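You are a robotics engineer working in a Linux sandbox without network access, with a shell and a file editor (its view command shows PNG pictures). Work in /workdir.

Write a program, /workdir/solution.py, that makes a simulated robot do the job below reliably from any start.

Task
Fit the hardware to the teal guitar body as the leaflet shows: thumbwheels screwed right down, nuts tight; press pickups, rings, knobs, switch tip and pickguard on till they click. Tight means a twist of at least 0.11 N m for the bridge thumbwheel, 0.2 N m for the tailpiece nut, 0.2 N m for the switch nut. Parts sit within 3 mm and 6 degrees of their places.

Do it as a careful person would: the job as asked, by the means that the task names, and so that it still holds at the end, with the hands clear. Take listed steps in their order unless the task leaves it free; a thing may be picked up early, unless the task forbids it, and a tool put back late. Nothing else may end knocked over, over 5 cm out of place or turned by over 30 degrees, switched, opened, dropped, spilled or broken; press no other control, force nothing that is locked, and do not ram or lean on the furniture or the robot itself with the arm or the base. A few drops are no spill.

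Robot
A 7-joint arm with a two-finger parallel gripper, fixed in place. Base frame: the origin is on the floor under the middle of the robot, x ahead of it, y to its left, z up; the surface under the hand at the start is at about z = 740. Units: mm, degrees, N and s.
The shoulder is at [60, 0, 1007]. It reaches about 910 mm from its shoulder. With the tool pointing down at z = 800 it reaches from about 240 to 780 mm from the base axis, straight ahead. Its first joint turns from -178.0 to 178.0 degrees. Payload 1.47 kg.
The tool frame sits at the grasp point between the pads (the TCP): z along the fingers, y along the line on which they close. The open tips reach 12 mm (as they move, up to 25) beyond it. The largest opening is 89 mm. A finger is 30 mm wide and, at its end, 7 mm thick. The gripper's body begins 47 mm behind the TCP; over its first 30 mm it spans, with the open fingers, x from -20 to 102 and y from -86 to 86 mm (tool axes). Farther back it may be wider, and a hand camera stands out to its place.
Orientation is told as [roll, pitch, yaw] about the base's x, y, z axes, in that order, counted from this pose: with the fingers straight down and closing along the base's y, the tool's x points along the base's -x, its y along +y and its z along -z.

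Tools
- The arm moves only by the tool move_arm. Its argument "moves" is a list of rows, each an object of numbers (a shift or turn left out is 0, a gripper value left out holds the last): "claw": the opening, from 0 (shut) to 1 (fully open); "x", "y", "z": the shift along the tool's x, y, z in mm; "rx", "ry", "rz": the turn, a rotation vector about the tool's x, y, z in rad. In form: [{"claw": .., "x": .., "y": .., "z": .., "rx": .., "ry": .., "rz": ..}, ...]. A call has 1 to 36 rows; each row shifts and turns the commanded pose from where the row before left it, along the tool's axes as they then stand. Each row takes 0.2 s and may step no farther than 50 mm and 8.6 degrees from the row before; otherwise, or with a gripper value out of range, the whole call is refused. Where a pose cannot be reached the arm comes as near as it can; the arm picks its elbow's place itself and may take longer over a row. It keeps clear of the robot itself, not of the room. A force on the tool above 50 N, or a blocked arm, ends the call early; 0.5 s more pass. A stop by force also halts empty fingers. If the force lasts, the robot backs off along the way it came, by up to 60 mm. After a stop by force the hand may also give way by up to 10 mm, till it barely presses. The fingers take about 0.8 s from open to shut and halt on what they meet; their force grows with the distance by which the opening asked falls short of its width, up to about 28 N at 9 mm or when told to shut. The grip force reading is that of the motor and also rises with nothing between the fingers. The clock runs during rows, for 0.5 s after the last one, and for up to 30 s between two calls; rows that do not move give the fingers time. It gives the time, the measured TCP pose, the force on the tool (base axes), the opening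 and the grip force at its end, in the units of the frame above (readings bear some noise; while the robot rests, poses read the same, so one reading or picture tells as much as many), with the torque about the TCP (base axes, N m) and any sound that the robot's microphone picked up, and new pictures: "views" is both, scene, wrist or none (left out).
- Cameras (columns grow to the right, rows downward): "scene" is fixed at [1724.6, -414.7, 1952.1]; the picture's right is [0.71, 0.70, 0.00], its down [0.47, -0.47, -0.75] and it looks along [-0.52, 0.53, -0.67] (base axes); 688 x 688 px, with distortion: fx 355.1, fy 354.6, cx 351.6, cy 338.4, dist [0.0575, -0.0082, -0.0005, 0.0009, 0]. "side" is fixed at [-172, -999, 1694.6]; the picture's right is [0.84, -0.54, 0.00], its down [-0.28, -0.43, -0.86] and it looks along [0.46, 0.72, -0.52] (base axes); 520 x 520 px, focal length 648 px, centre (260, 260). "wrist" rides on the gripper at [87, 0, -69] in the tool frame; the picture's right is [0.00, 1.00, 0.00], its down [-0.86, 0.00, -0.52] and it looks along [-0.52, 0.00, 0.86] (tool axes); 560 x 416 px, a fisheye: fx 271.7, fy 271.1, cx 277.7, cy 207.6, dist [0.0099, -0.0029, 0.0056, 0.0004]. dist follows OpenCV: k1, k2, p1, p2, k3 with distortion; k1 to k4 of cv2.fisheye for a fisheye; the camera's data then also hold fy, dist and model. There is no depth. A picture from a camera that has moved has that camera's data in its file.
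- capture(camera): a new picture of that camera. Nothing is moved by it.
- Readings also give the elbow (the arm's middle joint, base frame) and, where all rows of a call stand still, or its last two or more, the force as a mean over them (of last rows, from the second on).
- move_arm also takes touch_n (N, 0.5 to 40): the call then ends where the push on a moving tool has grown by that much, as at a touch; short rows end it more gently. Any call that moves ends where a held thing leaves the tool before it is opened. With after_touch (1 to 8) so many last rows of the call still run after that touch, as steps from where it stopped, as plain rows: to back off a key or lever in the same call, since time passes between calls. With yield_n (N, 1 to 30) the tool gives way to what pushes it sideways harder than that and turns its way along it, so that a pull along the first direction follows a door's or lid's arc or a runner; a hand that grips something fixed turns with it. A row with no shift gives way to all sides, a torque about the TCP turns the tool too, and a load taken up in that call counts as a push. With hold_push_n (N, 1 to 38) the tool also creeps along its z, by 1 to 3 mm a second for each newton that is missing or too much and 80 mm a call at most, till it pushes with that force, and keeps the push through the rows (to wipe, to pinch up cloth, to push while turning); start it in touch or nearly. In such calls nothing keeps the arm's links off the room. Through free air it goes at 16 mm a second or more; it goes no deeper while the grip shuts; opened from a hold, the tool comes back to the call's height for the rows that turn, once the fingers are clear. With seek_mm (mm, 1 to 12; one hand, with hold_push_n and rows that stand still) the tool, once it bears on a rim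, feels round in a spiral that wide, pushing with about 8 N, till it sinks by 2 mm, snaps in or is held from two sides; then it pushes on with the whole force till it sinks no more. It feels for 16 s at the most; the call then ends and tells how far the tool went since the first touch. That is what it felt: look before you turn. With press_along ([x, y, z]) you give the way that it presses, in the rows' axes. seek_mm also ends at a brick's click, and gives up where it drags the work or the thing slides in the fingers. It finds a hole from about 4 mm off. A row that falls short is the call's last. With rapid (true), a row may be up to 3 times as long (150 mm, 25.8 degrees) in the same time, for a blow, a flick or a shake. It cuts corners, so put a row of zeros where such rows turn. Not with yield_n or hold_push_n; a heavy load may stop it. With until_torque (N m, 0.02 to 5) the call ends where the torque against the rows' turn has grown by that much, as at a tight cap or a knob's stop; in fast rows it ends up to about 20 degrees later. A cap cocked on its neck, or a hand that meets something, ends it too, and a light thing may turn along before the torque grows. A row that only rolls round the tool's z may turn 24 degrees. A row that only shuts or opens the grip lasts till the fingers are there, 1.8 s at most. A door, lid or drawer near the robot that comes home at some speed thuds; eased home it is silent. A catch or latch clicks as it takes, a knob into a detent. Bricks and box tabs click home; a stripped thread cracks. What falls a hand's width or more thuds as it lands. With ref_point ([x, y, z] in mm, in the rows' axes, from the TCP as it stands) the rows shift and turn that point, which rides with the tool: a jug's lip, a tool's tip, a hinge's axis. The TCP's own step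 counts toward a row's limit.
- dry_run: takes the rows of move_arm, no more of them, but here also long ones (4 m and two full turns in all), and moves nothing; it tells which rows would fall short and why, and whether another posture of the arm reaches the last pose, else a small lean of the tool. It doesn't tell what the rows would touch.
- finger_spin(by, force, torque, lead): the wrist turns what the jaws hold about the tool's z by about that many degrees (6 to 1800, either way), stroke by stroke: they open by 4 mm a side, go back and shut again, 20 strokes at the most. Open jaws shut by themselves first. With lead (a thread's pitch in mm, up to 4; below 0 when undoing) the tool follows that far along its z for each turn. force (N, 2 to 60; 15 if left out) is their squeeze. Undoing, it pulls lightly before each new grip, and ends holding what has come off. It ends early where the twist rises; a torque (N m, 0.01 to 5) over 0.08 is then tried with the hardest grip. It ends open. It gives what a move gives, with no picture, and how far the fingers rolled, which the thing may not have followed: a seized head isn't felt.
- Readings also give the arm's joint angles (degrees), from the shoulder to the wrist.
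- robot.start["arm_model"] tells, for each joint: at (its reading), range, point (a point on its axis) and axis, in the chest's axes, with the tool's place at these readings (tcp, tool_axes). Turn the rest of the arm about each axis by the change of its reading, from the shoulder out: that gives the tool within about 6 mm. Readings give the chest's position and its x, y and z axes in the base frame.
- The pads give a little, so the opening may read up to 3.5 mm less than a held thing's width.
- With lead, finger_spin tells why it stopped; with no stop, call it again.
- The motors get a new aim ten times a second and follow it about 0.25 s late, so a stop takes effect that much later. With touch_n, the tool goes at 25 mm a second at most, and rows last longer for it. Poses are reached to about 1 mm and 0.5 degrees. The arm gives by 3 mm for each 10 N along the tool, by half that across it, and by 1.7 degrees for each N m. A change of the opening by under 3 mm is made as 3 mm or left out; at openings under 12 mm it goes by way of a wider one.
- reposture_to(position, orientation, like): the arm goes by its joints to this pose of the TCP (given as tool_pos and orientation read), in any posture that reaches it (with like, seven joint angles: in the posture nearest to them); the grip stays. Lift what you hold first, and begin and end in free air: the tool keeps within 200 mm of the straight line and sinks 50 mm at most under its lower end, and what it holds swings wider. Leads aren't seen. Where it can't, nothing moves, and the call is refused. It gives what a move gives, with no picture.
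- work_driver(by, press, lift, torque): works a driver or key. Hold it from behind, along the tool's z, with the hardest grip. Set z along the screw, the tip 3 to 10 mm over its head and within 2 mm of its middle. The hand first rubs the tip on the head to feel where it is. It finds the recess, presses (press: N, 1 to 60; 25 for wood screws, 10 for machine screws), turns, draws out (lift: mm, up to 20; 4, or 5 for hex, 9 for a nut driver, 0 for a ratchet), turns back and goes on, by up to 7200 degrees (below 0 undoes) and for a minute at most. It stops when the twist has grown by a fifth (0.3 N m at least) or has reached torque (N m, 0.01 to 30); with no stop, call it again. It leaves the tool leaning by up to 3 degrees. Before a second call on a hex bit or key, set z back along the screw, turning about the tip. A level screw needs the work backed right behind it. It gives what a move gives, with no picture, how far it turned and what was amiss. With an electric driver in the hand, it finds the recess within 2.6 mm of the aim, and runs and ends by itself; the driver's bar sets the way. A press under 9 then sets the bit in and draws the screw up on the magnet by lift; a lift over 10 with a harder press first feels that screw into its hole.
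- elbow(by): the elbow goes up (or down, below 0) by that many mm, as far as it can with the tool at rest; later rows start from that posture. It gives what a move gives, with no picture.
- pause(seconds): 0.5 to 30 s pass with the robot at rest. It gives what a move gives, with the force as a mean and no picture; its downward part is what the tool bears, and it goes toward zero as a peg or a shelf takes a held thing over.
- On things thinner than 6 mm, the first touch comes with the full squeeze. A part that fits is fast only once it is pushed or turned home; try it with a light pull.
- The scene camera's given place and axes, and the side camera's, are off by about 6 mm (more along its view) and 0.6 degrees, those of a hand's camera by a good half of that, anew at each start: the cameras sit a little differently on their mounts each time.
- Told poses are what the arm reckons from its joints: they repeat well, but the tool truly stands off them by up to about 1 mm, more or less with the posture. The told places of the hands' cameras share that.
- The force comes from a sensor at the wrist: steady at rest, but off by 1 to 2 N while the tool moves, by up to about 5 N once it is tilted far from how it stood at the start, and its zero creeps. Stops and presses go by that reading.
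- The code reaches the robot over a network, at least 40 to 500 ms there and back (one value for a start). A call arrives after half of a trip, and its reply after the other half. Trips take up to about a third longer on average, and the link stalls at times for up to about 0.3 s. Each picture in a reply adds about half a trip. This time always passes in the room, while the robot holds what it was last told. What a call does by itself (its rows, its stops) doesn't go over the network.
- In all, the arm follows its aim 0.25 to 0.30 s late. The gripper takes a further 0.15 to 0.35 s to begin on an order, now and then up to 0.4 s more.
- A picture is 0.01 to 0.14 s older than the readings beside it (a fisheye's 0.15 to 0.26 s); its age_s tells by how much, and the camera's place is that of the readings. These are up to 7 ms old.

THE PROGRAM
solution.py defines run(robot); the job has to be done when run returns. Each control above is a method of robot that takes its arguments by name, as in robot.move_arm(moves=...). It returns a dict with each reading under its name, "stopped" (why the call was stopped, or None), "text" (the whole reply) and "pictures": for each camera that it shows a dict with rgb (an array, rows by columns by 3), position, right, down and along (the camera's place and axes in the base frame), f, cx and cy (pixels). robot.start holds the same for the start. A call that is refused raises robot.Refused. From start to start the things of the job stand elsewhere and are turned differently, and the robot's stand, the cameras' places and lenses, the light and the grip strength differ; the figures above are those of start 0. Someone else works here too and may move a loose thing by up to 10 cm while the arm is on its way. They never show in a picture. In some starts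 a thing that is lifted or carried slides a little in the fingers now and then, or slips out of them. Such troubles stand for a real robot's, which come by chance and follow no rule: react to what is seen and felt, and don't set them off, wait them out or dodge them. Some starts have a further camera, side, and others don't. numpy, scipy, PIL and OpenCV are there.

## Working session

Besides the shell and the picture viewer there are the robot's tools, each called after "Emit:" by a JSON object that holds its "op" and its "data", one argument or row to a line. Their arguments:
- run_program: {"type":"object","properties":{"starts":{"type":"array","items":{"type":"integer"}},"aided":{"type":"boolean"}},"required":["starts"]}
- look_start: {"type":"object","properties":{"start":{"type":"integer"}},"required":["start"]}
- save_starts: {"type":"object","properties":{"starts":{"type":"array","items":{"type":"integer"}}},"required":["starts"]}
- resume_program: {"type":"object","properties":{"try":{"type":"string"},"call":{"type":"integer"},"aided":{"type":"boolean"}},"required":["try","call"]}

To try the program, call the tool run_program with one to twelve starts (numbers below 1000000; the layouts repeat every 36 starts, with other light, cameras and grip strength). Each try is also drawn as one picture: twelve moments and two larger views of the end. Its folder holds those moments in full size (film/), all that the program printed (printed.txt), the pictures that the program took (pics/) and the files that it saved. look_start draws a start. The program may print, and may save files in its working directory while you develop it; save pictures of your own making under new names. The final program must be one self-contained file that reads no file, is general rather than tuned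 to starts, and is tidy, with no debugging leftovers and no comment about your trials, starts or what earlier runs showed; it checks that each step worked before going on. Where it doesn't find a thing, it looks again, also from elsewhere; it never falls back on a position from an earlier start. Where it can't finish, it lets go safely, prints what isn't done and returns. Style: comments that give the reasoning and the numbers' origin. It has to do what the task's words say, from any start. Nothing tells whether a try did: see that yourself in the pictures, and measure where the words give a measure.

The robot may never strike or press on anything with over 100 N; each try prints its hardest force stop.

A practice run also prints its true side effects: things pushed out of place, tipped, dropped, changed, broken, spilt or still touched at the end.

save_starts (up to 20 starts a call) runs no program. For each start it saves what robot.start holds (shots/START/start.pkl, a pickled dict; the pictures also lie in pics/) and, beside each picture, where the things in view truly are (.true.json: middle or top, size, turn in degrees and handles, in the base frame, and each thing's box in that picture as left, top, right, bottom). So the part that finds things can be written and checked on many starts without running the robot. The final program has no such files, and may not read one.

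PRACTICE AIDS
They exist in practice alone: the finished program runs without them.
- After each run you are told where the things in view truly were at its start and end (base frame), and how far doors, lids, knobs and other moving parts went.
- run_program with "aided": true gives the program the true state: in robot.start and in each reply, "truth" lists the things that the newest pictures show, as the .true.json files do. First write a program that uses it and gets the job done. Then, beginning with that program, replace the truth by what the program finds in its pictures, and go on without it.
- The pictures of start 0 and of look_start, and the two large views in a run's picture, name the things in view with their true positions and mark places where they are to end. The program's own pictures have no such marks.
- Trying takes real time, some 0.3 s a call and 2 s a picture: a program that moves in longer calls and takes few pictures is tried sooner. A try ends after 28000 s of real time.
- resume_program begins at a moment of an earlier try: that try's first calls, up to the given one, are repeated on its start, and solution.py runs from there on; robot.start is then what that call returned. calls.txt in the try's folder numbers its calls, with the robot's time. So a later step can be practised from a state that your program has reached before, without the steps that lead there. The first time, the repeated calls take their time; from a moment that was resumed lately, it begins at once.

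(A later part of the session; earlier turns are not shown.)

View /workdir/v/m.png

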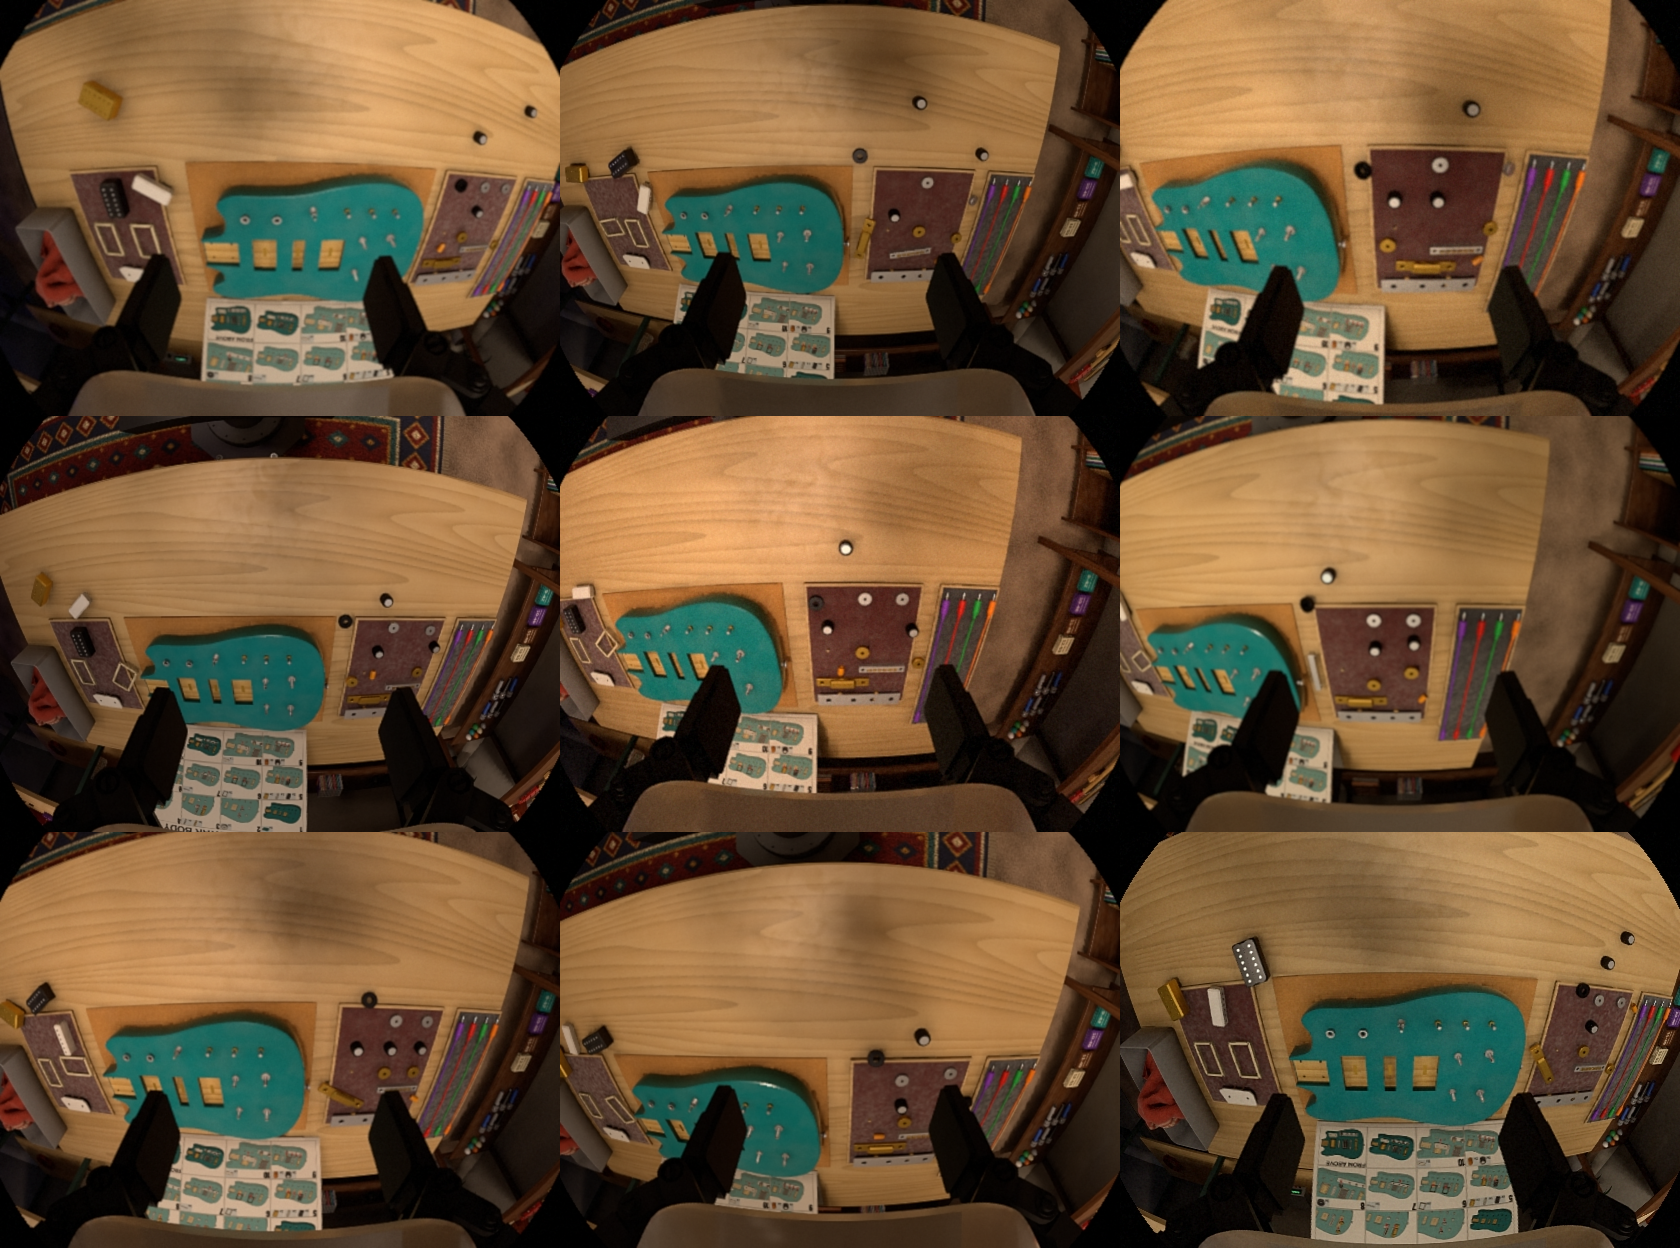

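```bash
cd /workdir && cat > /tmp/tab2.py <<'E'
import json,glob,collections
by=collections.defaultdict(list)
for s in range(36):
    th={}
    for f in sorted(glob.glob(f'shots/{s}/pics/*.true.json')):
        for t in json.load(open(f))['things']:
            th[(t['name'],tuple(t['centre']))]=t
    for k,t in th.items(): by[t['name']].append((s,t))
for n,l in by.items():
    print('==',n,len(l),l[0][1]['size'])
    if n in('guitar body','control plate'):
        print(' '.join(f"{s}:({t['centre'][0]:.0f},{t['centre'][1]:.0f},{t['yaw']:.0f})" for s,t in l)); continue
    xs=[t['centre'][0] for s,t in l]; ys=[t['centre'][1] for s,t in l]
    print(' x',min(xs),max(xs),'y',min(ys),max(ys))
    print(' tilts',' '.join(f"{s}:{t['tilt']}" for s,t in l if t['tilt']>3))
E
python3 /tmp/tab2.py; python3 -c "
import pickle
for s in range(36):
    d=pickle.load(open(f'/workdir/shots/{s}/start.pkl','rb'))
    w=d['pictures']['wrist']
    print(s,d['tool_pos'],d['orientation'],d['chest position'],d['joint angles'],list(d['pictures']),w['f'],w['cx'],w['cy'])
"
```

```text
== guitar body 36 [386.0, 274.0, 67.0]
0:(608,37,-90) 1:(609,-77,-90) 2:(609,23,-90) 3:(659,23,-90) 4:(609,-27,-90) 5:(659,-27,-90) 6:(609,-27,-90) 7:(659,-77,-90) 8:(609,23,-90) 9:(609,-77,-90) 10:(610,-21,-89) 11:(609,-77,-90) 12:(609,23,-90) 13:(659,-77,-90) 14:(652,-36,-86) 15:(653,-14,-92) 16:(659,-77,-90) 17:(600,-23,-92) 18:(609,73,-90) 19:(659,-77,-90) 20:(617,-24,-90) 21:(659,-77,-90) 22:(609,-27,-90) 23:(659,23,-90) 24:(609,23,-90) 25:(609,23,-90) 26:(611,11,-89) 27:(609,-27,-90) 28:(609,23,-90) 29:(609,73,-90) 30:(609,23,-90) 31:(609,73,-90) 32:(609,23,-90) 33:(609,-77,-90) 34:(605,-43,-90) 35:(659,23,-90)
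== guitar bridge 36 [14.0, 88.0, 14.0]
 x 574.0 749.0 y 197.0 455.0
 tilts 5:90 29:90
== tailpiece 36 [20.0, 104.0, 16.0]
 x 528.0 734.0 y 156.0 426.0
 tilts 1:18
== control plate 36 [172.0, 32.0, 3.0]
0:(718,365,-90) 1:(718,265,-90) 2:(718,365,-90) 3:(768,365,-90) 4:(718,315,-90) 5:(768,315,-90) 6:(718,315,-90) 7:(768,265,-90) 8:(718,365,-90) 9:(718,265,-90) 10:(718,315,-90) 11:(718,265,-90) 12:(718,365,-90) 13:(768,265,-90) 14:(781,321,-88) 15:(768,315,-90) 16:(768,265,-90) 17:(718,315,-90) 18:(718,415,-90) 19:(768,265,-90) 20:(718,315,-90) 21:(768,265,-90) 22:(718,315,-90) 23:(768,365,-90) 24:(718,365,-90) 25:(718,365,-90) 26:(732,359,-91) 27:(712,318,-92) 28:(724,361,-89) 29:(718,415,-90) 30:(718,365,-90) 31:(718,415,-90) 32:(718,365,-90) 33:(718,265,-90) 34:(726,306,-92) 35:(768,365,-90)
== bridge thumbwheel 72 [22.0, 22.0, 8.0]
 x 446.0 578.0 y 247.0 509.0
 tilts 1:28 2:35 12:28 19:35 24:44
== tailpiece nut 72 [25.0, 25.0, 13.0]
 x 509.0 718.0 y 203.0 524.0
 tilts 7:90 11:34 12:14 13:14 18:46 20:48 22:13 22:6 24:7 26:13 29:15 30:41 32:6 33:14
== neck pickup 36 [38.0, 70.0, 27.0]
 x 316.0 564.0 y -526.0 -278.0
 tilts 1:16 6:13 16:15 21:10 23:7 25:8
== middle pickup 36 [18.0, 70.0, 27.0]
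 x 421.0 604.0 y -408.0 -159.0
 tilts 0:90 1:95 2:90 3:90 4:112 5:92 7:90 8:90 9:90 10:73 11:83 13:87 14:81 15:90 16:90 17:90 18:98 19:90 20:120 21:90 22:90 24:90 25:90 26:90 27:90 28:70 29:90 30:92 31:90 32:90 33:90 35:90
== bridge pickup 36 [38.0, 70.0, 27.0]
 x 417.0 580.0 y -438.0 -212.0
 tilts 1:15 8:14 11:12 13:9 21:8
== pickup ring 72 [50.0, 82.0, 9.0]
 x 396.0 665.0 y -470.0 -184.0
 tilts 
== switch nut 36 [26.0, 26.0, 9.0]
 x 435.0 527.0 y 141.0 323.0
 tilts 2:28 5:25 6:23 7:31 13:32 15:22 16:25 18:25 22:20 24:25 29:22 31:28 32:23 33:20 34:30 35:26
== switch tip 35 [12.0, 12.0, 20.0]
 x 498.0 715.0 y 153.0 483.0
 tilts 0:90 1:90 2:90 3:90 4:90 5:90 6:90 7:90 8:90 9:90 10:90 11:90 12:90 13:90 14:90 15:90 16:126 17:90 18:90 20:90 21:90 22:90 23:90 24:90 25:90 26:90 27:90 29:90 30:90 31:90 32:90 33:90 34:90 35:90
== dome knob 37 [22.0, 22.0, 18.0]
 x 324.0 606.0 y 295.0 520.0
 tilts 7:89 10:90 16:29 17:27 20:90 33:90
0 [393.1, -30.0, 1056.4] [0.0, 0.0, 0.0] [-0.1, -0.0, 1007.0] [70.5, -54.0, -47.7, 125.7, -37.0, 95.7, -146.6] ['scene', 'wrist', 'side'] 271.7 277.7 207.6
1 [368.3, 100.1, 1104.5] [0.0, 0.0, 0.0] [0.0, 0.1, 1007.0] [72.1, -39.6, -35.5, 120.5, -21.7, 93.3, -137.9] ['scene', 'wrist', 'side'] 271.7 277.7 207.6
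2 [438.3, 304.9, 1027.1] [0.0, 0.0, 0.0] [0.0, 0.1, 1007.1] [36.7, 1.4, 2.2, 105.4, -0.1, 73.2, -141.1] ['scene', 'wrist', 'side'] 271.7 277.7 207.6
3 [359.0, 129.6, 1103.5] [0.1, 0.2, 0.0] [-0.0, 0.1, 1006.9] [68.2, -35.7, -30.6, 120.8, -17.1, 90.9, -137.8] ['scene', 'wrist', 'side'] 271.7 277.7 207.6
4 [378.4, 266.8, 1077.2] [0.0, -0.1, -0.1] [0.1, -0.1, 1007.0] [43.5, -12.4, -3.1, 112.0, -0.7, 80.4, -139.3] ['scene', 'wrist', 'side'] 271.7 277.7 207.6
5 [406.3, 346.7, 1049.4] [0.0, 0.0, -0.1] [0.1, -0.2, 1006.9] [43.5, 2.0, 1.5, 101.1, 0.0, 76.9, -134.8] ['scene', 'wrist', 'side'] 271.7 277.7 207.6
6 [379.9, 116.6, 1064.3] [0.0, 0.0, 0.0] [-0.0, 0.2, 1007.1] [77.2, -39.4, -40.7, 125.3, -24.5, 86.9, -135.0] ['scene', 'wrist', 'side'] 271.7 277.7 207.6
7 [365.1, 146.8, 1002.7] [0.0, 0.0, 0.0] [-0.0, -0.1, 1007.2] [63.8, -32.3, -31.4, 136.1, -16.9, 73.0, -138.4] ['scene', 'wrist', 'side'] 271.7 277.7 207.6
8 [428.7, 6.5, 1060.4] [0.0, 0.0, 0.0] [0.1, 0.1, 1006.9] [77.8, -46.1, -52.4, 120.3, -34.8, 91.7, -145.4] ['scene', 'wrist', 'side'] 271.7 277.7 207.6
9 [460.7, 44.2, 1010.2] [-0.1, 0.0, -0.1] [0.1, -0.0, 1006.9] [51.3, -19.0, -39.7, 124.2, -12.7, 71.0, -162.6] ['scene', 'wrist', 'side'] 271.7 277.7 207.6
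10 [453.0, 93.5, 1063.9] [-0.1, 0.0, 0.0] [0.1, 0.2, 1007.0] [96.0, -41.0, -59.2, 113.8, -34.3, 90.2, -135.8] ['scene', 'wrist', 'side'] 271.7 277.7 207.6
11 [406.4, -201.2, 1096.9] [0.0, 0.0, 0.0] [0.2, -0.0, 1007.1] [-38.3, -15.0, 7.0, 111.0, 1.8, 83.8, 148.2] ['scene', 'wrist', 'side'] 271.7 277.7 207.6
12 [357.5, -247.8, 996.3] [0.0, 0.0, 0.0] [-0.0, -0.1, 1007.0] [-43.5, -16.9, 3.3, 129.4, 1.1, 67.5, 139.3] ['scene', 'wrist', 'side'] 271.7 277.7 207.6
13 [301.6, -325.9, 1099.7] [0.0, 0.0, 0.0] [0.0, 0.1, 1007.2] [-53.5, -13.9, 0.1, 109.7, 0.0, 84.2, 126.5] ['scene', 'wrist', 'side'] 271.7 277.7 207.6
14 [426.3, 73.0, 1092.4] [0.0, 0.0, -0.1] [-0.1, 0.0, 1007.1] [85.0, -40.1, -50.4, 114.5, -29.8, 93.2, -139.6] ['scene', 'wrist', 'side'] 271.7 277.7 207.6
15 [387.7, 56.1, 1060.7] [0.0, 0.0, 0.0] [0.0, 0.0, 1007.1] [77.0, -47.6, -44.7, 126.1, -31.3, 91.6, -137.7] ['scene', 'wrist', 'side'] 271.7 277.7 207.6
16 [423.8, -184.6, 1026.1] [0.2, 0.1, -0.1] [0.0, -0.0, 1006.9] [-44.0, -14.0, 15.3, 121.2, 4.0, 72.5, 149.8] ['scene', 'wrist', 'side'] 271.7 277.7 207.6
17 [430.2, -315.9, 1026.4] [0.0, 0.0, 0.0] [-0.1, -0.1, 1007.0] [-36.9, 1.6, -3.5, 105.3, 0.1, 73.1, 139.5] ['scene', 'wrist', 'side'] 271.7 277.7 207.6
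18 [381.2, 145.1, 1007.2] [0.0, 0.0, -0.2] [-0.1, 0.0, 1007.0] [70.6, -31.9, -38.0, 133.0, -19.8, 74.1, -137.2] ['scene', 'wrist', 'side'] 271.7 277.7 207.6
19 [529.9, -62.0, 1031.6] [0.0, 0.2, -0.1] [-0.1, 0.0, 1006.8] [-111.0, -46.7, 75.1, 103.9, 44.6, 91.1, 138.9] ['scene', 'wrist', 'side'] 271.7 277.7 207.6
20 [353.2, 133.3, 1054.3] [-0.3, 0.1, -0.2] [0.0, 0.1, 1007.0] [63.4, -36.0, -28.5, 130.2, -16.7, 83.0, -138.0] ['scene', 'wrist', 'side'] 271.7 277.7 207.6
21 [442.1, -10.1, 1013.7] [-0.1, -0.1, -0.1] [-0.1, -0.0, 1006.9] [79.2, -48.8, -58.8, 124.8, -40.3, 86.7, -145.4] ['scene', 'wrist', 'side'] 271.7 277.7 207.6
22 [382.3, -85.5, 1081.6] [-0.1, 0.0, 0.1] [-0.1, 0.0, 1007.0] [-35.7, -29.5, 15.7, 124.5, 7.6, 84.1, 157.1] ['scene', 'wrist', 'side'] 271.7 277.7 207.6
23 [400.8, -135.7, 1092.3] [0.0, 0.0, 0.0] [0.0, -0.0, 1006.9] [-36.7, -22.0, 11.8, 117.6, 4.5, 84.0, 153.9] ['scene', 'wrist', 'side'] 271.7 277.7 207.6
24 [442.9, -133.0, 1047.5] [0.0, 0.0, -0.1] [-0.0, 0.0, 1007.1] [-44.7, -15.6, 22.3, 118.6, 6.1, 76.1, 155.5] ['scene', 'wrist', 'side'] 271.7 277.7 207.6
25 [449.2, -288.7, 1019.0] [-0.1, -0.1, 0.0] [0.1, 0.1, 1007.0] [-33.5, 1.2, -3.1, 107.0, 0.1, 71.7, 143.4] ['scene', 'wrist', 'side'] 271.7 277.7 207.6
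26 [445.7, -124.4, 1013.3] [0.0, -0.1, -0.1] [0.0, 0.0, 1007.1] [-43.6, -15.2, 23.1, 123.8, 6.3, 70.3, 156.8] ['scene', 'wrist', 'side'] 271.7 277.7 207.6
27 [418.0, 332.1, 1055.7] [0.0, 0.0, 0.0] [0.1, 0.1, 1007.1] [41.0, 1.7, 1.8, 100.3, -0.1, 77.9, -137.1] ['scene', 'wrist', 'side'] 271.7 277.7 207.6
28 [275.0, 261.0, 1007.8] [0.0, 0.0, -0.2] [0.0, -0.0, 1007.1] [50.1, -27.1, 0.3, 136.0, 0.2, 71.2, -129.4] ['scene', 'wrist', 'side'] 271.7 277.7 207.6
29 [388.1, -53.9, 1096.0] [0.0, 0.0, 0.0] [0.0, -0.2, 1007.1] [66.5, -51.2, -45.0, 119.3, -34.0, 100.1, -152.2] ['scene', 'wrist', 'side'] 271.7 277.7 207.6
30 [428.2, 257.5, 1087.5] [0.0, -0.1, 0.0] [0.1, -0.0, 1007.2] [35.5, -5.7, -0.5, 103.5, -0.1, 82.1, -144.9] ['scene', 'wrist', 'side'] 271.7 277.7 207.6
31 [330.7, 391.3, 1015.4] [-0.1, 0.1, -0.1] [0.0, -0.1, 1006.7] [54.8, -0.3, 0.6, 109.2, 0.0, 71.2, -124.6] ['scene', 'wrist', 'side'] 271.7 277.7 207.6
32 [348.7, -342.1, 999.9] [0.0, 0.0, 0.0] [0.1, -0.1, 1006.9] [-47.7, -5.3, -2.0, 117.4, -0.2, 67.9, 130.4] ['scene', 'wrist', 'side'] 271.7 277.7 207.6
33 [245.0, -299.2, 1074.6] [0.0, 0.0, -0.1] [0.0, -0.1, 1007.0] [-58.3, -24.7, 0.0, 123.2, 0.0, 81.5, 121.8] ['scene', 'wrist', 'side'] 271.7 277.7 207.6
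34 [473.6, 246.7, 1088.5] [0.0, 0.0, 0.0] [0.0, -0.1, 1006.9] [27.7, 0.7, 3.1, 96.1, -0.1, 83.1, -149.1] ['scene', 'wrist', 'side'] 271.7 277.7 207.6
35 [284.5, 295.3, 1044.1] [0.1, -0.1, -0.2] [0.0, -0.1, 1007.1] [52.3, -21.1, 0.5, 125.3, 0.1, 75.7, -127.2] ['scene', 'wrist', 'side'] 271.7 277.7 207.6
```

Emit:
{"op": "look_start", "data": {
  "start": 3
}}

```text
time_s: 0.0
tool_pos: [359.0, 129.6, 1103.5]
orientation: [0.1, 0.2, 0.0]
force: [0.1, 0.1, -0.1]
torque: [-0.02, 0.02, 0.0]
grip_width: 88.7
gripper_force: 0.0
joint angles: [68.2, -35.7, -30.6, 120.8, -17.1, 90.9, -137.8]
elbow: [35.0, -135.1, 1271.0]
chest position: [-0.0, 0.1, 1006.9]
chest axes: [[1.0, 0.0, 0.0], [0.0, 1.0, 0.0], [0.0, 0.0, 1.0]]
pictures: runs/003_start3/pics/000_scene.png, runs/003_start3/pics/000_wrist.png, runs/003_start3/pics/000_side.png
```

```bash
cd /workdir && python3 -c "
from PIL import Image
im=Image.open('shots/3/pics/000_side.png').crop((140,130,520,510)).resize((1330,1330),Image.LANCZOS); im.save('v/a.png')
"; ls runs runs/*
```

```text
runs:
003_start3

runs/003_start3:
pics
```

View /workdir/v/a.png

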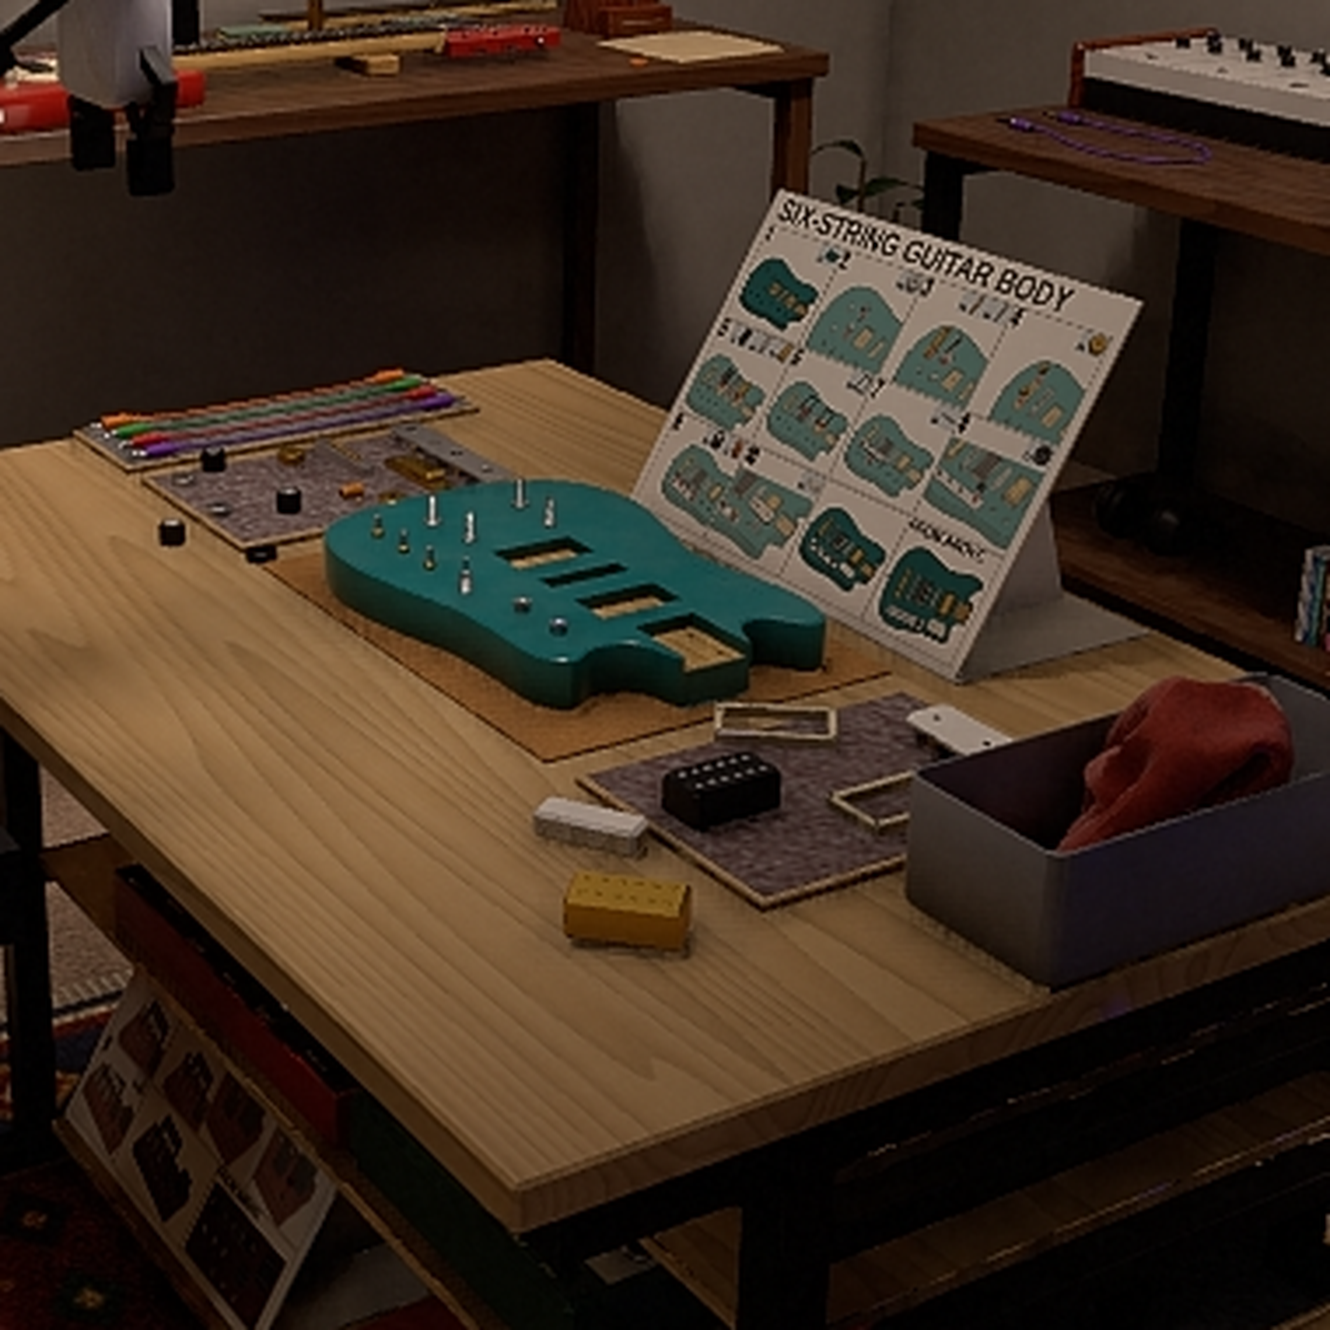

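```bash
cd /workdir && mkdir -p dev && cat > dev/cam.py <<'E'
import numpy as np, cv2, pickle, json
def rays(c,uv):
    uv=np.asarray(uv,float).reshape(-1,2)
    x=(uv[:,0]-c['cx'])/c['f']; y=(uv[:,1]-c['cy'])/c.get('fy',c['f'])
    m=c.get('model')
    if m=='fisheye':
        td=np.hypot(x,y); t=td.copy(); k=c['dist']
        for _ in range(8):
            t2=t*t; t=td/(1+t2*(k[0]+t2*(k[1]+t2*(k[2]+t2*k[3]))))
        s=np.sin(t)/np.maximum(td,1e-9); d=np.c_[x*s,y*s,np.cos(t)]
    elif m=='radial':
        p=cv2.undistortPoints(np.c_[x,y].reshape(-1,1,2),np.eye(3),np.array(c['dist'],float)).reshape(-1,2); d=np.c_[p,np.ones(len(p))]
    else: d=np.c_[x,y,np.ones(len(x))]
    d=d@np.array([c['right'],c['down'],c['along']]); return d/np.linalg.norm(d,axis=1)[:,None]
def proj(c,P):
    P=np.asarray(P,float); sh=P.shape[:-1]; P=P.reshape(-1,3)
    q=(P-np.array(c['position']))@np.array([c['right'],c['down'],c['along']]).T
    m=c.get('model')
    if m=='fisheye':
        r=np.hypot(q[:,0],q[:,1]); t=np.arctan2(r,q[:,2]); k=c['dist']; t2=t*t
        s=t*(1+t2*(k[0]+t2*(k[1]+t2*(k[2]+t2*k[3]))))/np.maximum(r,1e-9); x=q[:,0]*s; y=q[:,1]*s
    else:
        x=q[:,0]/q[:,2]; y=q[:,1]/q[:,2]
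        if m=='radial':
            k=c['dist']; r2=x*x+y*y; g=1+k[0]*r2+k[1]*r2*r2+k[4]*r2**3
            x,y=x*g+2*k[2]*x*y+k[3]*(r2+2*x*x), y*g+k[2]*(r2+2*y*y)+2*k[3]*x*y
    return np.stack([c['cx']+c['f']*x,c['cy']+c.get('fy',c['f'])*y],-1).reshape(*sh,2)
def onz(c,uv,z):
    d=rays(c,uv); p=np.array(c['position']); return p+d*((z-p[2])/d[:,2])[:,None]
def ortho(c,x0,x1,y0,y1,z,res):
    # picture: up = +x, left = +y
    xs=np.arange(x1,x0,-res); ys=np.arange(y1,y0,-res)
    P=np.stack(np.broadcast_arrays(xs[:,None],ys[None,:],z),-1)
    uv=proj(c,P).astype(np.float32)
    return cv2.remap(c['rgb'],uv[...,0],uv[...,1],cv2.INTER_CUBIC)
E
python3 -c "
import sys; sys.path.insert(0,'dev')
from cam import *
d=pickle.load(open('shots/3/start.pkl','rb')); c=d['pictures']['side']
b=onz(c,[(413.4,324.3)],742)[0]; print(b)
for uv in [(466.6,216.6),(362.9,184.3)]:
  for z in (900,930,960,990): print(uv,onz(c,[uv],z))
"
cat > solution.py <<'E'
import numpy as np, pickle, os
from scipy.spatial.transform import Rotation as Rot
R0=np.diag([-1.,1,-1])
def ori(r): return Rot.from_euler('xyz',r['orientation'],degrees=True).as_matrix()@R0
def rpy(a,b,c): return Rot.from_euler('xyz',[a,b,c],degrees=True).as_matrix()@R0
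def run(robot):
    print(os.getcwd(), os.listdir('.'))
    last=robot.start
    p=np.array(last['tool_pos']); R=ori(last)
    log=[]
    def go(p1,R1,views='wrist',claw=None):
        nonlocal p,R,last
        p1=np.array(p1,float)
        rv=Rot.from_matrix(R.T@R1).as_rotvec()
        n=int(max(1,np.ceil(np.linalg.norm(p1-p)/45),np.ceil(np.degrees(np.linalg.norm(rv))/8)))
        rows=[]; Rk=R
        for k in range(n):
            d=Rk.T@(p1-p)/n
            rows.append(dict(x=d[0],y=d[1],z=d[2],rx=rv[0]/n,ry=rv[1]/n,rz=rv[2]/n))
            if claw is not None: rows[-1]['claw']=claw
            Rk=Rk@Rot.from_rotvec(rv/n).as_matrix()
        rows+= [{}]*2
        last=robot.move_arm(moves=[{k:float(v) for k,v in r.items()} for r in rows],views=views)
        print('to',p1,'\n',last['text'])
        p,R=p1,R1
        log.append(last)
    go([600,130,1050],rpy(0,-25,0))
    for y in (130,60,-10,-80):
        go([790,y,1010],rpy(0,-25,0))
    for y in (-80,-10,60,130):
        go([770,y,940],rpy(0,-25,0))
    for y in (130,60,-10,-80):
        go([750,y,880],rpy(0,-25,0))
    go([600,-80,1000],rpy(0,0,0))
    pickle.dump(log,open('log.pkl','wb'))
E
```

```text
[ 831.66682138 -240.36318691  742.        ]
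(466.6, 216.6) [[1262.22170428   20.27647921  900.        ]]
(466.6, 216.6) [[1177.85019539  -58.27197211  930.        ]]
(466.6, 216.6) [[1093.47868649 -136.82042343  960.        ]]
(466.6, 216.6) [[1009.1071776  -215.36887475  990.        ]]
(362.9, 184.3) [[1268.85805877  529.873185    900.        ]]
(362.9, 184.3) [[1184.13442636  424.28564423  930.        ]]
(362.9, 184.3) [[1099.41079395  318.69810346  960.        ]]
(362.9, 184.3) [[1014.68716155  213.11056269  990.        ]]
```

```bash
cd /workdir && python3 - <<'E'
s=open('solution.py').read()
i=s.index("    go([600,130")
s=s[:i]+'''    go([600,-30,1050],rpy(0,-25,0))
    go([760,-30,1000],rpy(0,-25,0))
    go([850,-180,1020],rpy(0,-25,0))
    for y in (-180,-75,30,135):
        go([870,y,1000],rpy(0,-25,0))
    for y in (135,30,-75,-180):
        go([835,y,930],rpy(0,-25,0))
    for y in (-180,-75,30,135):
        go([785,y,855],rpy(0,-25,0))
    go([600,80,1000],rpy(0,0,0))
    pickle.dump(log,open('log.pkl','wb'))
'''
open('solution.py','w').write(s)
E
```

```text
(no output)
```

Emit:
{"op": "run_program", "data": {
  "starts": [0],
  "aided": true
}}

```text
start 0: the program ran to its end; ended at 32 s after 16 calls; force stops 0; side effects: none; picture: runs/004_start0/film.png
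truly, at the start (base frame, mm): guitar body middle [608.0, 37.0, 777.0], turned -90.0 degrees; guitar bridge middle [633.0, 405.0, 755.0], turned 0.0 degrees; tailpiece middle [670.0, 330.0, 756.0], turned 0.0 degrees; control plate middle [718.0, 365.0, 757.0], turned -90.0 degrees; bridge thumbwheel middle [485.0, 427.0, 752.0], turned -90.0 degrees; bridge thumbwheel middle [485.0, 365.0, 752.0], turned -90.0 degrees; tailpiece nut middle [635.0, 477.0, 746.0], turned 2.0 degrees; tailpiece nut middle [599.0, 350.0, 754.0], turned -89.0 degrees; neck pickup middle [339.0, -305.0, 753.0], turned 146.0 degrees; middle pickup middle [497.0, -235.0, 757.0], turned 82.0 degrees; bridge pickup middle [512.0, -315.0, 761.0], turned -90.0 degrees; pickup ring middle [612.0, -280.0, 752.0], turned -90.0 degrees; pickup ring middle [612.0, -370.0, 752.0], turned -90.0 degrees; switch nut middle [485.0, 303.0, 752.0], turned -90.0 degrees; switch tip middle [625.0, 308.0, 754.0], turned -104.0 degrees; dome knob middle [324.0, 440.0, 749.0], turned -4.0 degrees
truly, at the end (base frame, mm): guitar body middle [608.0, 37.0, 777.0], turned -90.0 degrees; guitar bridge middle [633.0, 405.0, 755.0], turned 0.0 degrees; tailpiece middle [670.0, 330.0, 756.0], turned 0.0 degrees; control plate middle [718.0, 365.0, 757.0], turned -90.0 degrees; bridge thumbwheel middle [485.0, 427.0, 752.0], turned -90.0 degrees; bridge thumbwheel middle [485.0, 365.0, 752.0], turned -90.0 degrees; tailpiece nut middle [635.0, 477.0, 746.0], turned 2.0 degrees; tailpiece nut middle [599.0, 350.0, 754.0], turned -89.0 degrees; neck pickup middle [339.0, -305.0, 753.0], turned 146.0 degrees; middle pickup middle [497.0, -235.0, 757.0], turned 82.0 degrees; bridge pickup middle [512.0, -315.0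, 761.0], turned -90.0 degrees; pickup ring middle [612.0, -280.0, 752.0], turned -90.0 degrees; pickup ring middle [612.0, -370.0, 752.0], turned -90.0 degrees; switch nut middle [485.0, 303.0, 752.0], turned -90.0 degrees; switch tip middle [625.0, 308.0, 754.0], turned -104.0 degrees; dome knob middle [324.0, 440.0, 749.0], turned -4.0 degrees
tool's z of: [340.0, -10.0]
chest position: [-0.1, -0.0, 1007.0]
chest axes: [[1.0, 0.0, 0.0], [0.0, 1.0, 0.0], [0.0, 0.0, 1.0]]
to [ 785. -180.  855.] 
 time_s: 23.7
tool_pos: [748.1, -162.2, 861.8]
orientation: [0.1, -25.6, -0.3]
force: [0.0, -0.1, 0.5]
mean force: [-0.2, -0.19, 0.31]
torque: [0.03, 0.04, 0.01]
grip_width: 88.8
gripper_force: 0.0
joint angles: [115.1, -84.5, -88.6, 85.7, -94.3, 68.0, -157.0]
elbow: [231.2, -242.1, 1035.9]
joints allow a turn about the tool's z of: [330.0, -10.0]
chest position: [-0.1, -0.0, 1007.0]
chest axes: [[1.0, 0.0, 0.0], [0.0, 1.0, 0.0], [0.0, 0.0, 1.0]]
to [785. -75. 855.] 
 time_s: 25.7
tool_pos: [748.3, -57.3, 862.0]
orientation: [0.1, -25.6, -0.3]
force: [-0.2, 0.1, 0.4]
mean force: [-0.21, 0.37, 0.4]
torque: [0.0, 0.0, -0.02]
grip_width: 88.8
gripper_force: 0.2
joint angles: [121.3, -82.6, -89.4, 91.2, -97.1, 69.1, -144.4]
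elbow: [256.0, -221.1, 1045.2]
joints allow a turn about the tool's z of: [330.0, -30.0]
chest position: [-0.1, -0.0, 1007.0]
chest axes: [[1.0, 0.0, 0.0], [0.0, 1.0, 0.0], [0.0, 0.0, 1.0]]
to [785.  30. 855.] 
 time_s: 27.6
tool_pos: [748.1, 47.5, 861.8]
orientation: [0.1, -25.6, -0.3]
force: [-0.2, 0.1, 0.4]
mean force: [-0.28, 0.15, 0.16]
torque: [-0.01, -0.01, -0.01]
grip_width: 88.8
gripper_force: 0.0
joint angles: [131.2, -81.0, -90.3, 91.6, -99.1, 71.0, -133.8]
elbow: [290.0, -183.0, 1052.8]
joints allow a turn about the tool's z of: [320.0, -40.0]
chest position: [-0.1, -0.0, 1007.0]
chest axes: [[1.0, 0.0, 0.0], [0.0, 1.0, 0.0], [0.0, 0.0, 1.0]]
to [785. 135. 855.] 
 time_s: 29.5
tool_pos: [749.2, 152.6, 862.5]
orientation: [0.1, -25.6, -0.4]
force: [-0.2, -0.2, 0.4]
mean force: [-0.03, 0.04, 0.34]
torque: [0.03, 0.0, -0.01]
grip_width: 88.8
gripper_force: 0.0
joint angles: [144.5, -80.1, -91.3, 86.3, -100.5, 73.6, -125.9]
elbow: [325.9, -125.0, 1055.9]
joints allow a turn about the tool's z of: [310.0, -50.0]
chest position: [-0.1, -0.0, 1007.0]
chest axes: [[1.0, 0.0001, 0.0], [-0.0001, 1.0, 0.0], [0.0, 0.0, 1.0]]
to [ 600.   80. 1000.] 
 time_s: 32.0
tool_pos: [562.3, 97.7, 1005.3]
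orientation: [0.0, -0.7, -0.3]
force: [0.3, 0.3, 0.1]
mean force: [-0.71, 0.0, 0.38]
torque: [-0.05, 0.03, -0.02]
grip_width: 88.8
gripper_force: 0.0
joint angles: [128.1, -68.1, -70.6, 97.7, -65.4, 104.3, -127.0]
elbow: [262.9, -178.0, 1131.9]
joints allow a turn about the tool's z of: [330.0, -50.0]
chest position: [-0.1, -0.0, 1007.0]
chest axes: [[1.0, 0.0, 0.0], [0.0, 1.0, 0.0], [0.0, 0.0, 1.0]]
```

```bash
cd /workdir && ls -R runs/004_start0 | head -70; cat runs/004_start0/calls.txt | cut -c1-300; head -90 runs/004_start0/printed.txt
```

```text
runs/004_start0:
calls.txt
film
film.png
log.pkl
pics
printed.txt
solution.py

runs/004_start0/film:
00_0s.png
01_7s.png
02_7s.png
03_13s.png
04_13s.png
05_18s.png
06_18s.png
07_24s.png
08_24s.png
09_30s.png
10_30s.png
11_32s.png

runs/004_start0/pics:
000_scene.json
000_scene.png
000_side.json
000_side.png
000_wrist.json
000_wrist.png
001_wrist.json
001_wrist.png
002_wrist.json
002_wrist.png
003_wrist.json
003_wrist.png
005_wrist.json
005_wrist.png
006_wrist.json
006_wrist.png
007_wrist.json
007_wrist.png
009_wrist.json
009_wrist.png
010_wrist.json
010_wrist.png
011_wrist.json
011_wrist.png
013_wrist.json
013_wrist.png
014_wrist.json
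014_wrist.png
015_wrist.json
015_wrist.png
017_wrist.json
017_wrist.png
018_wrist.json
018_wrist.png
019_wrist.json
019_wrist.png
021_wrist.json
021_wrist.png
1 2.1 s move_arm
2 4.2 s move_arm
3 6.9 s move_arm
4 8.8 s move_arm
5 10.8 s move_arm
6 12.7 s move_arm
7 14.3 s move_arm
8 16.1 s move_arm
9 18.0 s move_arm
10 19.9 s move_arm
11 21.8 s move_arm
12 23.7 s move_arm
13 25.7 s move_arm
14 27.6 s move_arm
15 29.5 s move_arm
16 32.0 s move_arm
/workdir/runs/004_start0 ['.link', 'solution.py', 'printed.txt', 'pics']
to [ 600.  -30. 1050.] 
 time_s: 2.1
tool_pos: [599.6, -29.9, 1050.6]
orientation: [-0.1, -24.8, 0.0]
force: [-0.2, -0.2, 0.2]
mean force: [0.76, -0.03, 0.43]
torque: [0.02, -0.01, 0.01]
grip_width: 88.8
gripper_force: 0.0
joint angles: [90.2, -44.8, -72.6, 114.4, -56.0, 63.0, -146.8]
elbow: [110.8, -195.1, 1226.1]
joints allow a turn about the tool's z of: [350.0, -30.0]
chest position: [-0.1, -0.0, 1007.0]
chest axes: [[1.0, 0.0, 0.0], [0.0, 1.0, 0.0], [0.0, 0.0, 1.0]]
to [ 760.  -30. 1000.] 
 time_s: 4.2
tool_pos: [760.2, -29.6, 1000.2]
orientation: [0.0, -25.1, 0.0]
force: [-0.4, 0.2, 0.3]
mean force: [0.55, -0.46, 0.22]
torque: [-0.01, -0.04, -0.01]
grip_width: 88.8
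gripper_force: 0.0
joint angles: [130.4, -52.5, -104.0, 80.1, -61.8, 62.5, -152.7]
elbow: [254.1, -150.0, 1175.1]
joints allow a turn about the tool's z of: [350.0, -20.0]
chest position: [-0.1, -0.0, 1007.0]
chest axes: [[1.0, 0.0, 0.0], [0.0, 1.0, 0.0], [0.0, 0.0, 1.0]]
to [ 850. -180. 1020.] 
 time_s: 6.9
tool_pos: [828.0, -143.1, 1015.4]
orientation: [0.1, -24.9, -0.1]
force: [-0.1, -0.5, 0.1]
torque: [0.08, -0.01, 0.03]
grip_width: 88.8
gripper_force: 0.0
joint angles: [148.7, -70.7, -91.6, 34.5, -79.4, 80.1, -175.5]
elbow: [324.1, -99.0, 1103.0]
out of reach, approached as far as the arm can: row 4 (row 4: joint 7 at its end (1 is at the shoulder); short by 43.0 mm and 0.0 degrees)
joints allow a turn about the tool's z of: [350.0, 0.0]
chest position: [-0.1, -0.1, 1007.0]
chest axes: [[1.0, 0.0, 0.0], [0.0, 1.0, 0.0001], [0.0, -0.0001, 1.0]]
to [ 870. -180. 1000.] 
 time_s: 8.8
tool_pos: [832.6, -143.3, 1008.7]
orientation: [-0.3, -25.3, 0.2]
force: [-0.3, 0.7, 0.0]
torque: [-0.08, -0.05, -0.05]
grip_width: 88.8
gripper_force: 0.1
joint angles: [149.5, -73.9, -83.3, 33.5, -88.5, 81.8, -175.8]
elbow: [328.1, -97.1, 1094.0]
out of reach, approached as far as the arm can: row 1 (row 1: joint 7 at its end (1 is at the shoulder); short by 20.0 mm and 0.0 degrees)
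joints allow a turn about the tool's z of: [350.0, 0.0]
chest position: [-0.1, -0.0, 1007.0]
chest axes: [[1.0, 0.0, 0.0], [0.0, 1.0, 0.0], [0.0, 0.0, 1.0]]
to [ 870.  -75. 1000.] 
 time_s: 10.8
tool_pos: [833.2, -38.3, 1008.8]
orientation: [-0.2, -25.3, 0.0]
force: [-0.2, -0.2, 0.3]
mean force: [-0.22, 0.05, 0.24]
torque: [0.02, 0.0, 0.0]
grip_width: 88.8
gripper_force: 0.0
joint angles: [150.4, -72.8, -84.9, 46.0, -88.9, 81.4, -162.0]
elbow: [327.9, -92.1, 1098.0]
joints allow a turn about the tool's z of: [330.0, -10.0]
chest position: [-0.1, -0.0, 1007.0]
chest axes: [[1.0, 0.0, 0.0], [0.0, 1.0, 0.0], [0.0, 0.0, 1.0]]
to [ 870.   30. 1000.] 
 time_s: 12.7
tool_pos: [833.9, 66.3, 1008.5]
orientation: [-0.2, -25.3, 0.0]
force: [-0.3, -0.4, 0.1]
mean force: [0.1, 0.1, 0.51]
torque: [0.07, -0.03, 0.02]
grip_width: 88.8
gripper_force: 0.0
joint angles: [160.6, -71.7, -87.8, 43.9, -89.9, 81.9, -154.3]
elbow: [339.0, -43.1, 1101.0]
joints allow a turn about the tool's z of: [330.0, -20.0]
chest position: [-0.1, -0.0, 1007.0]
chest axes: [[1.0, 0.0, 0.0], [0.0, 1.0, 0.0], [0.0, 0.0, 1.0]]
to [ 870.  135. 1000.] 
 time_s: 14.3
tool_pos: [832.5, 153.4, 1007.7]
orientation: [0.0, -25.6, -0.3]
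force: [-0.6, 0.6, 0.0]
```

```bash
cd /workdir && cat > /tmp/leaf.py <<'E'
import sys; sys.path.insert(0,'dev')
from cam import *
log=pickle.load(open('runs/004_start0/log.pkl','rb'))
print(log[3].keys())
o=np.array([782,-25,742.]); u=np.array([0,-1,0.]); v=np.array([0.584,0,0.811])
# rectify on leaflet plane
res=0.25
a=np.arange(-230,230,res); b=np.arange(320,-10,-res)
P=o+a[None,:,None]*u+b[:,None,None]*v
best=np.full(P.shape[:2],1e9); out=np.zeros(P.shape[:2]+(3,),np.uint8)
for i,r in enumerate(log[3:15]):
    c=r['pictures']['wrist']
    uv=proj(c,P).astype(np.float32)
    im=cv2.remap(c['rgb'],uv[...,0],uv[...,1],cv2.INTER_CUBIC)
    cv2.imwrite(f'v/leaf{i}.png',cv2.resize(cv2.rotate(c['rgb'],cv2.ROTATE_180)[...,::-1],None,fx=2.6,fy=2.6,interpolation=cv2.INTER_CUBIC))
    d=np.linalg.norm(P-c['position'],axis=-1)+0.3*np.hypot(uv[...,0]-278,uv[...,1]-190)
    d[(uv[...,1]>245)&(np.abs(uv[...,0]-278)>75)]=1e9; d[uv[...,1]>350]=1e9
    m=d<best; best[m]=d[m]; out[m]=im[m]
cv2.imwrite('v/a.png',out[...,::-1])
E
python3 /tmp/leaf.py
```

```text
dict_keys(['stopped', 'text', 'time_s', 'tool_pos', 'orientation', 'force', 'torque', 'grip_width', 'gripper_force', 'joint angles', 'elbow', 'out of reach, approached as far as the arm can', "joints allow a turn about the tool's z of", 'chest position', 'chest axes', 'truth', 'pictures'])
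```

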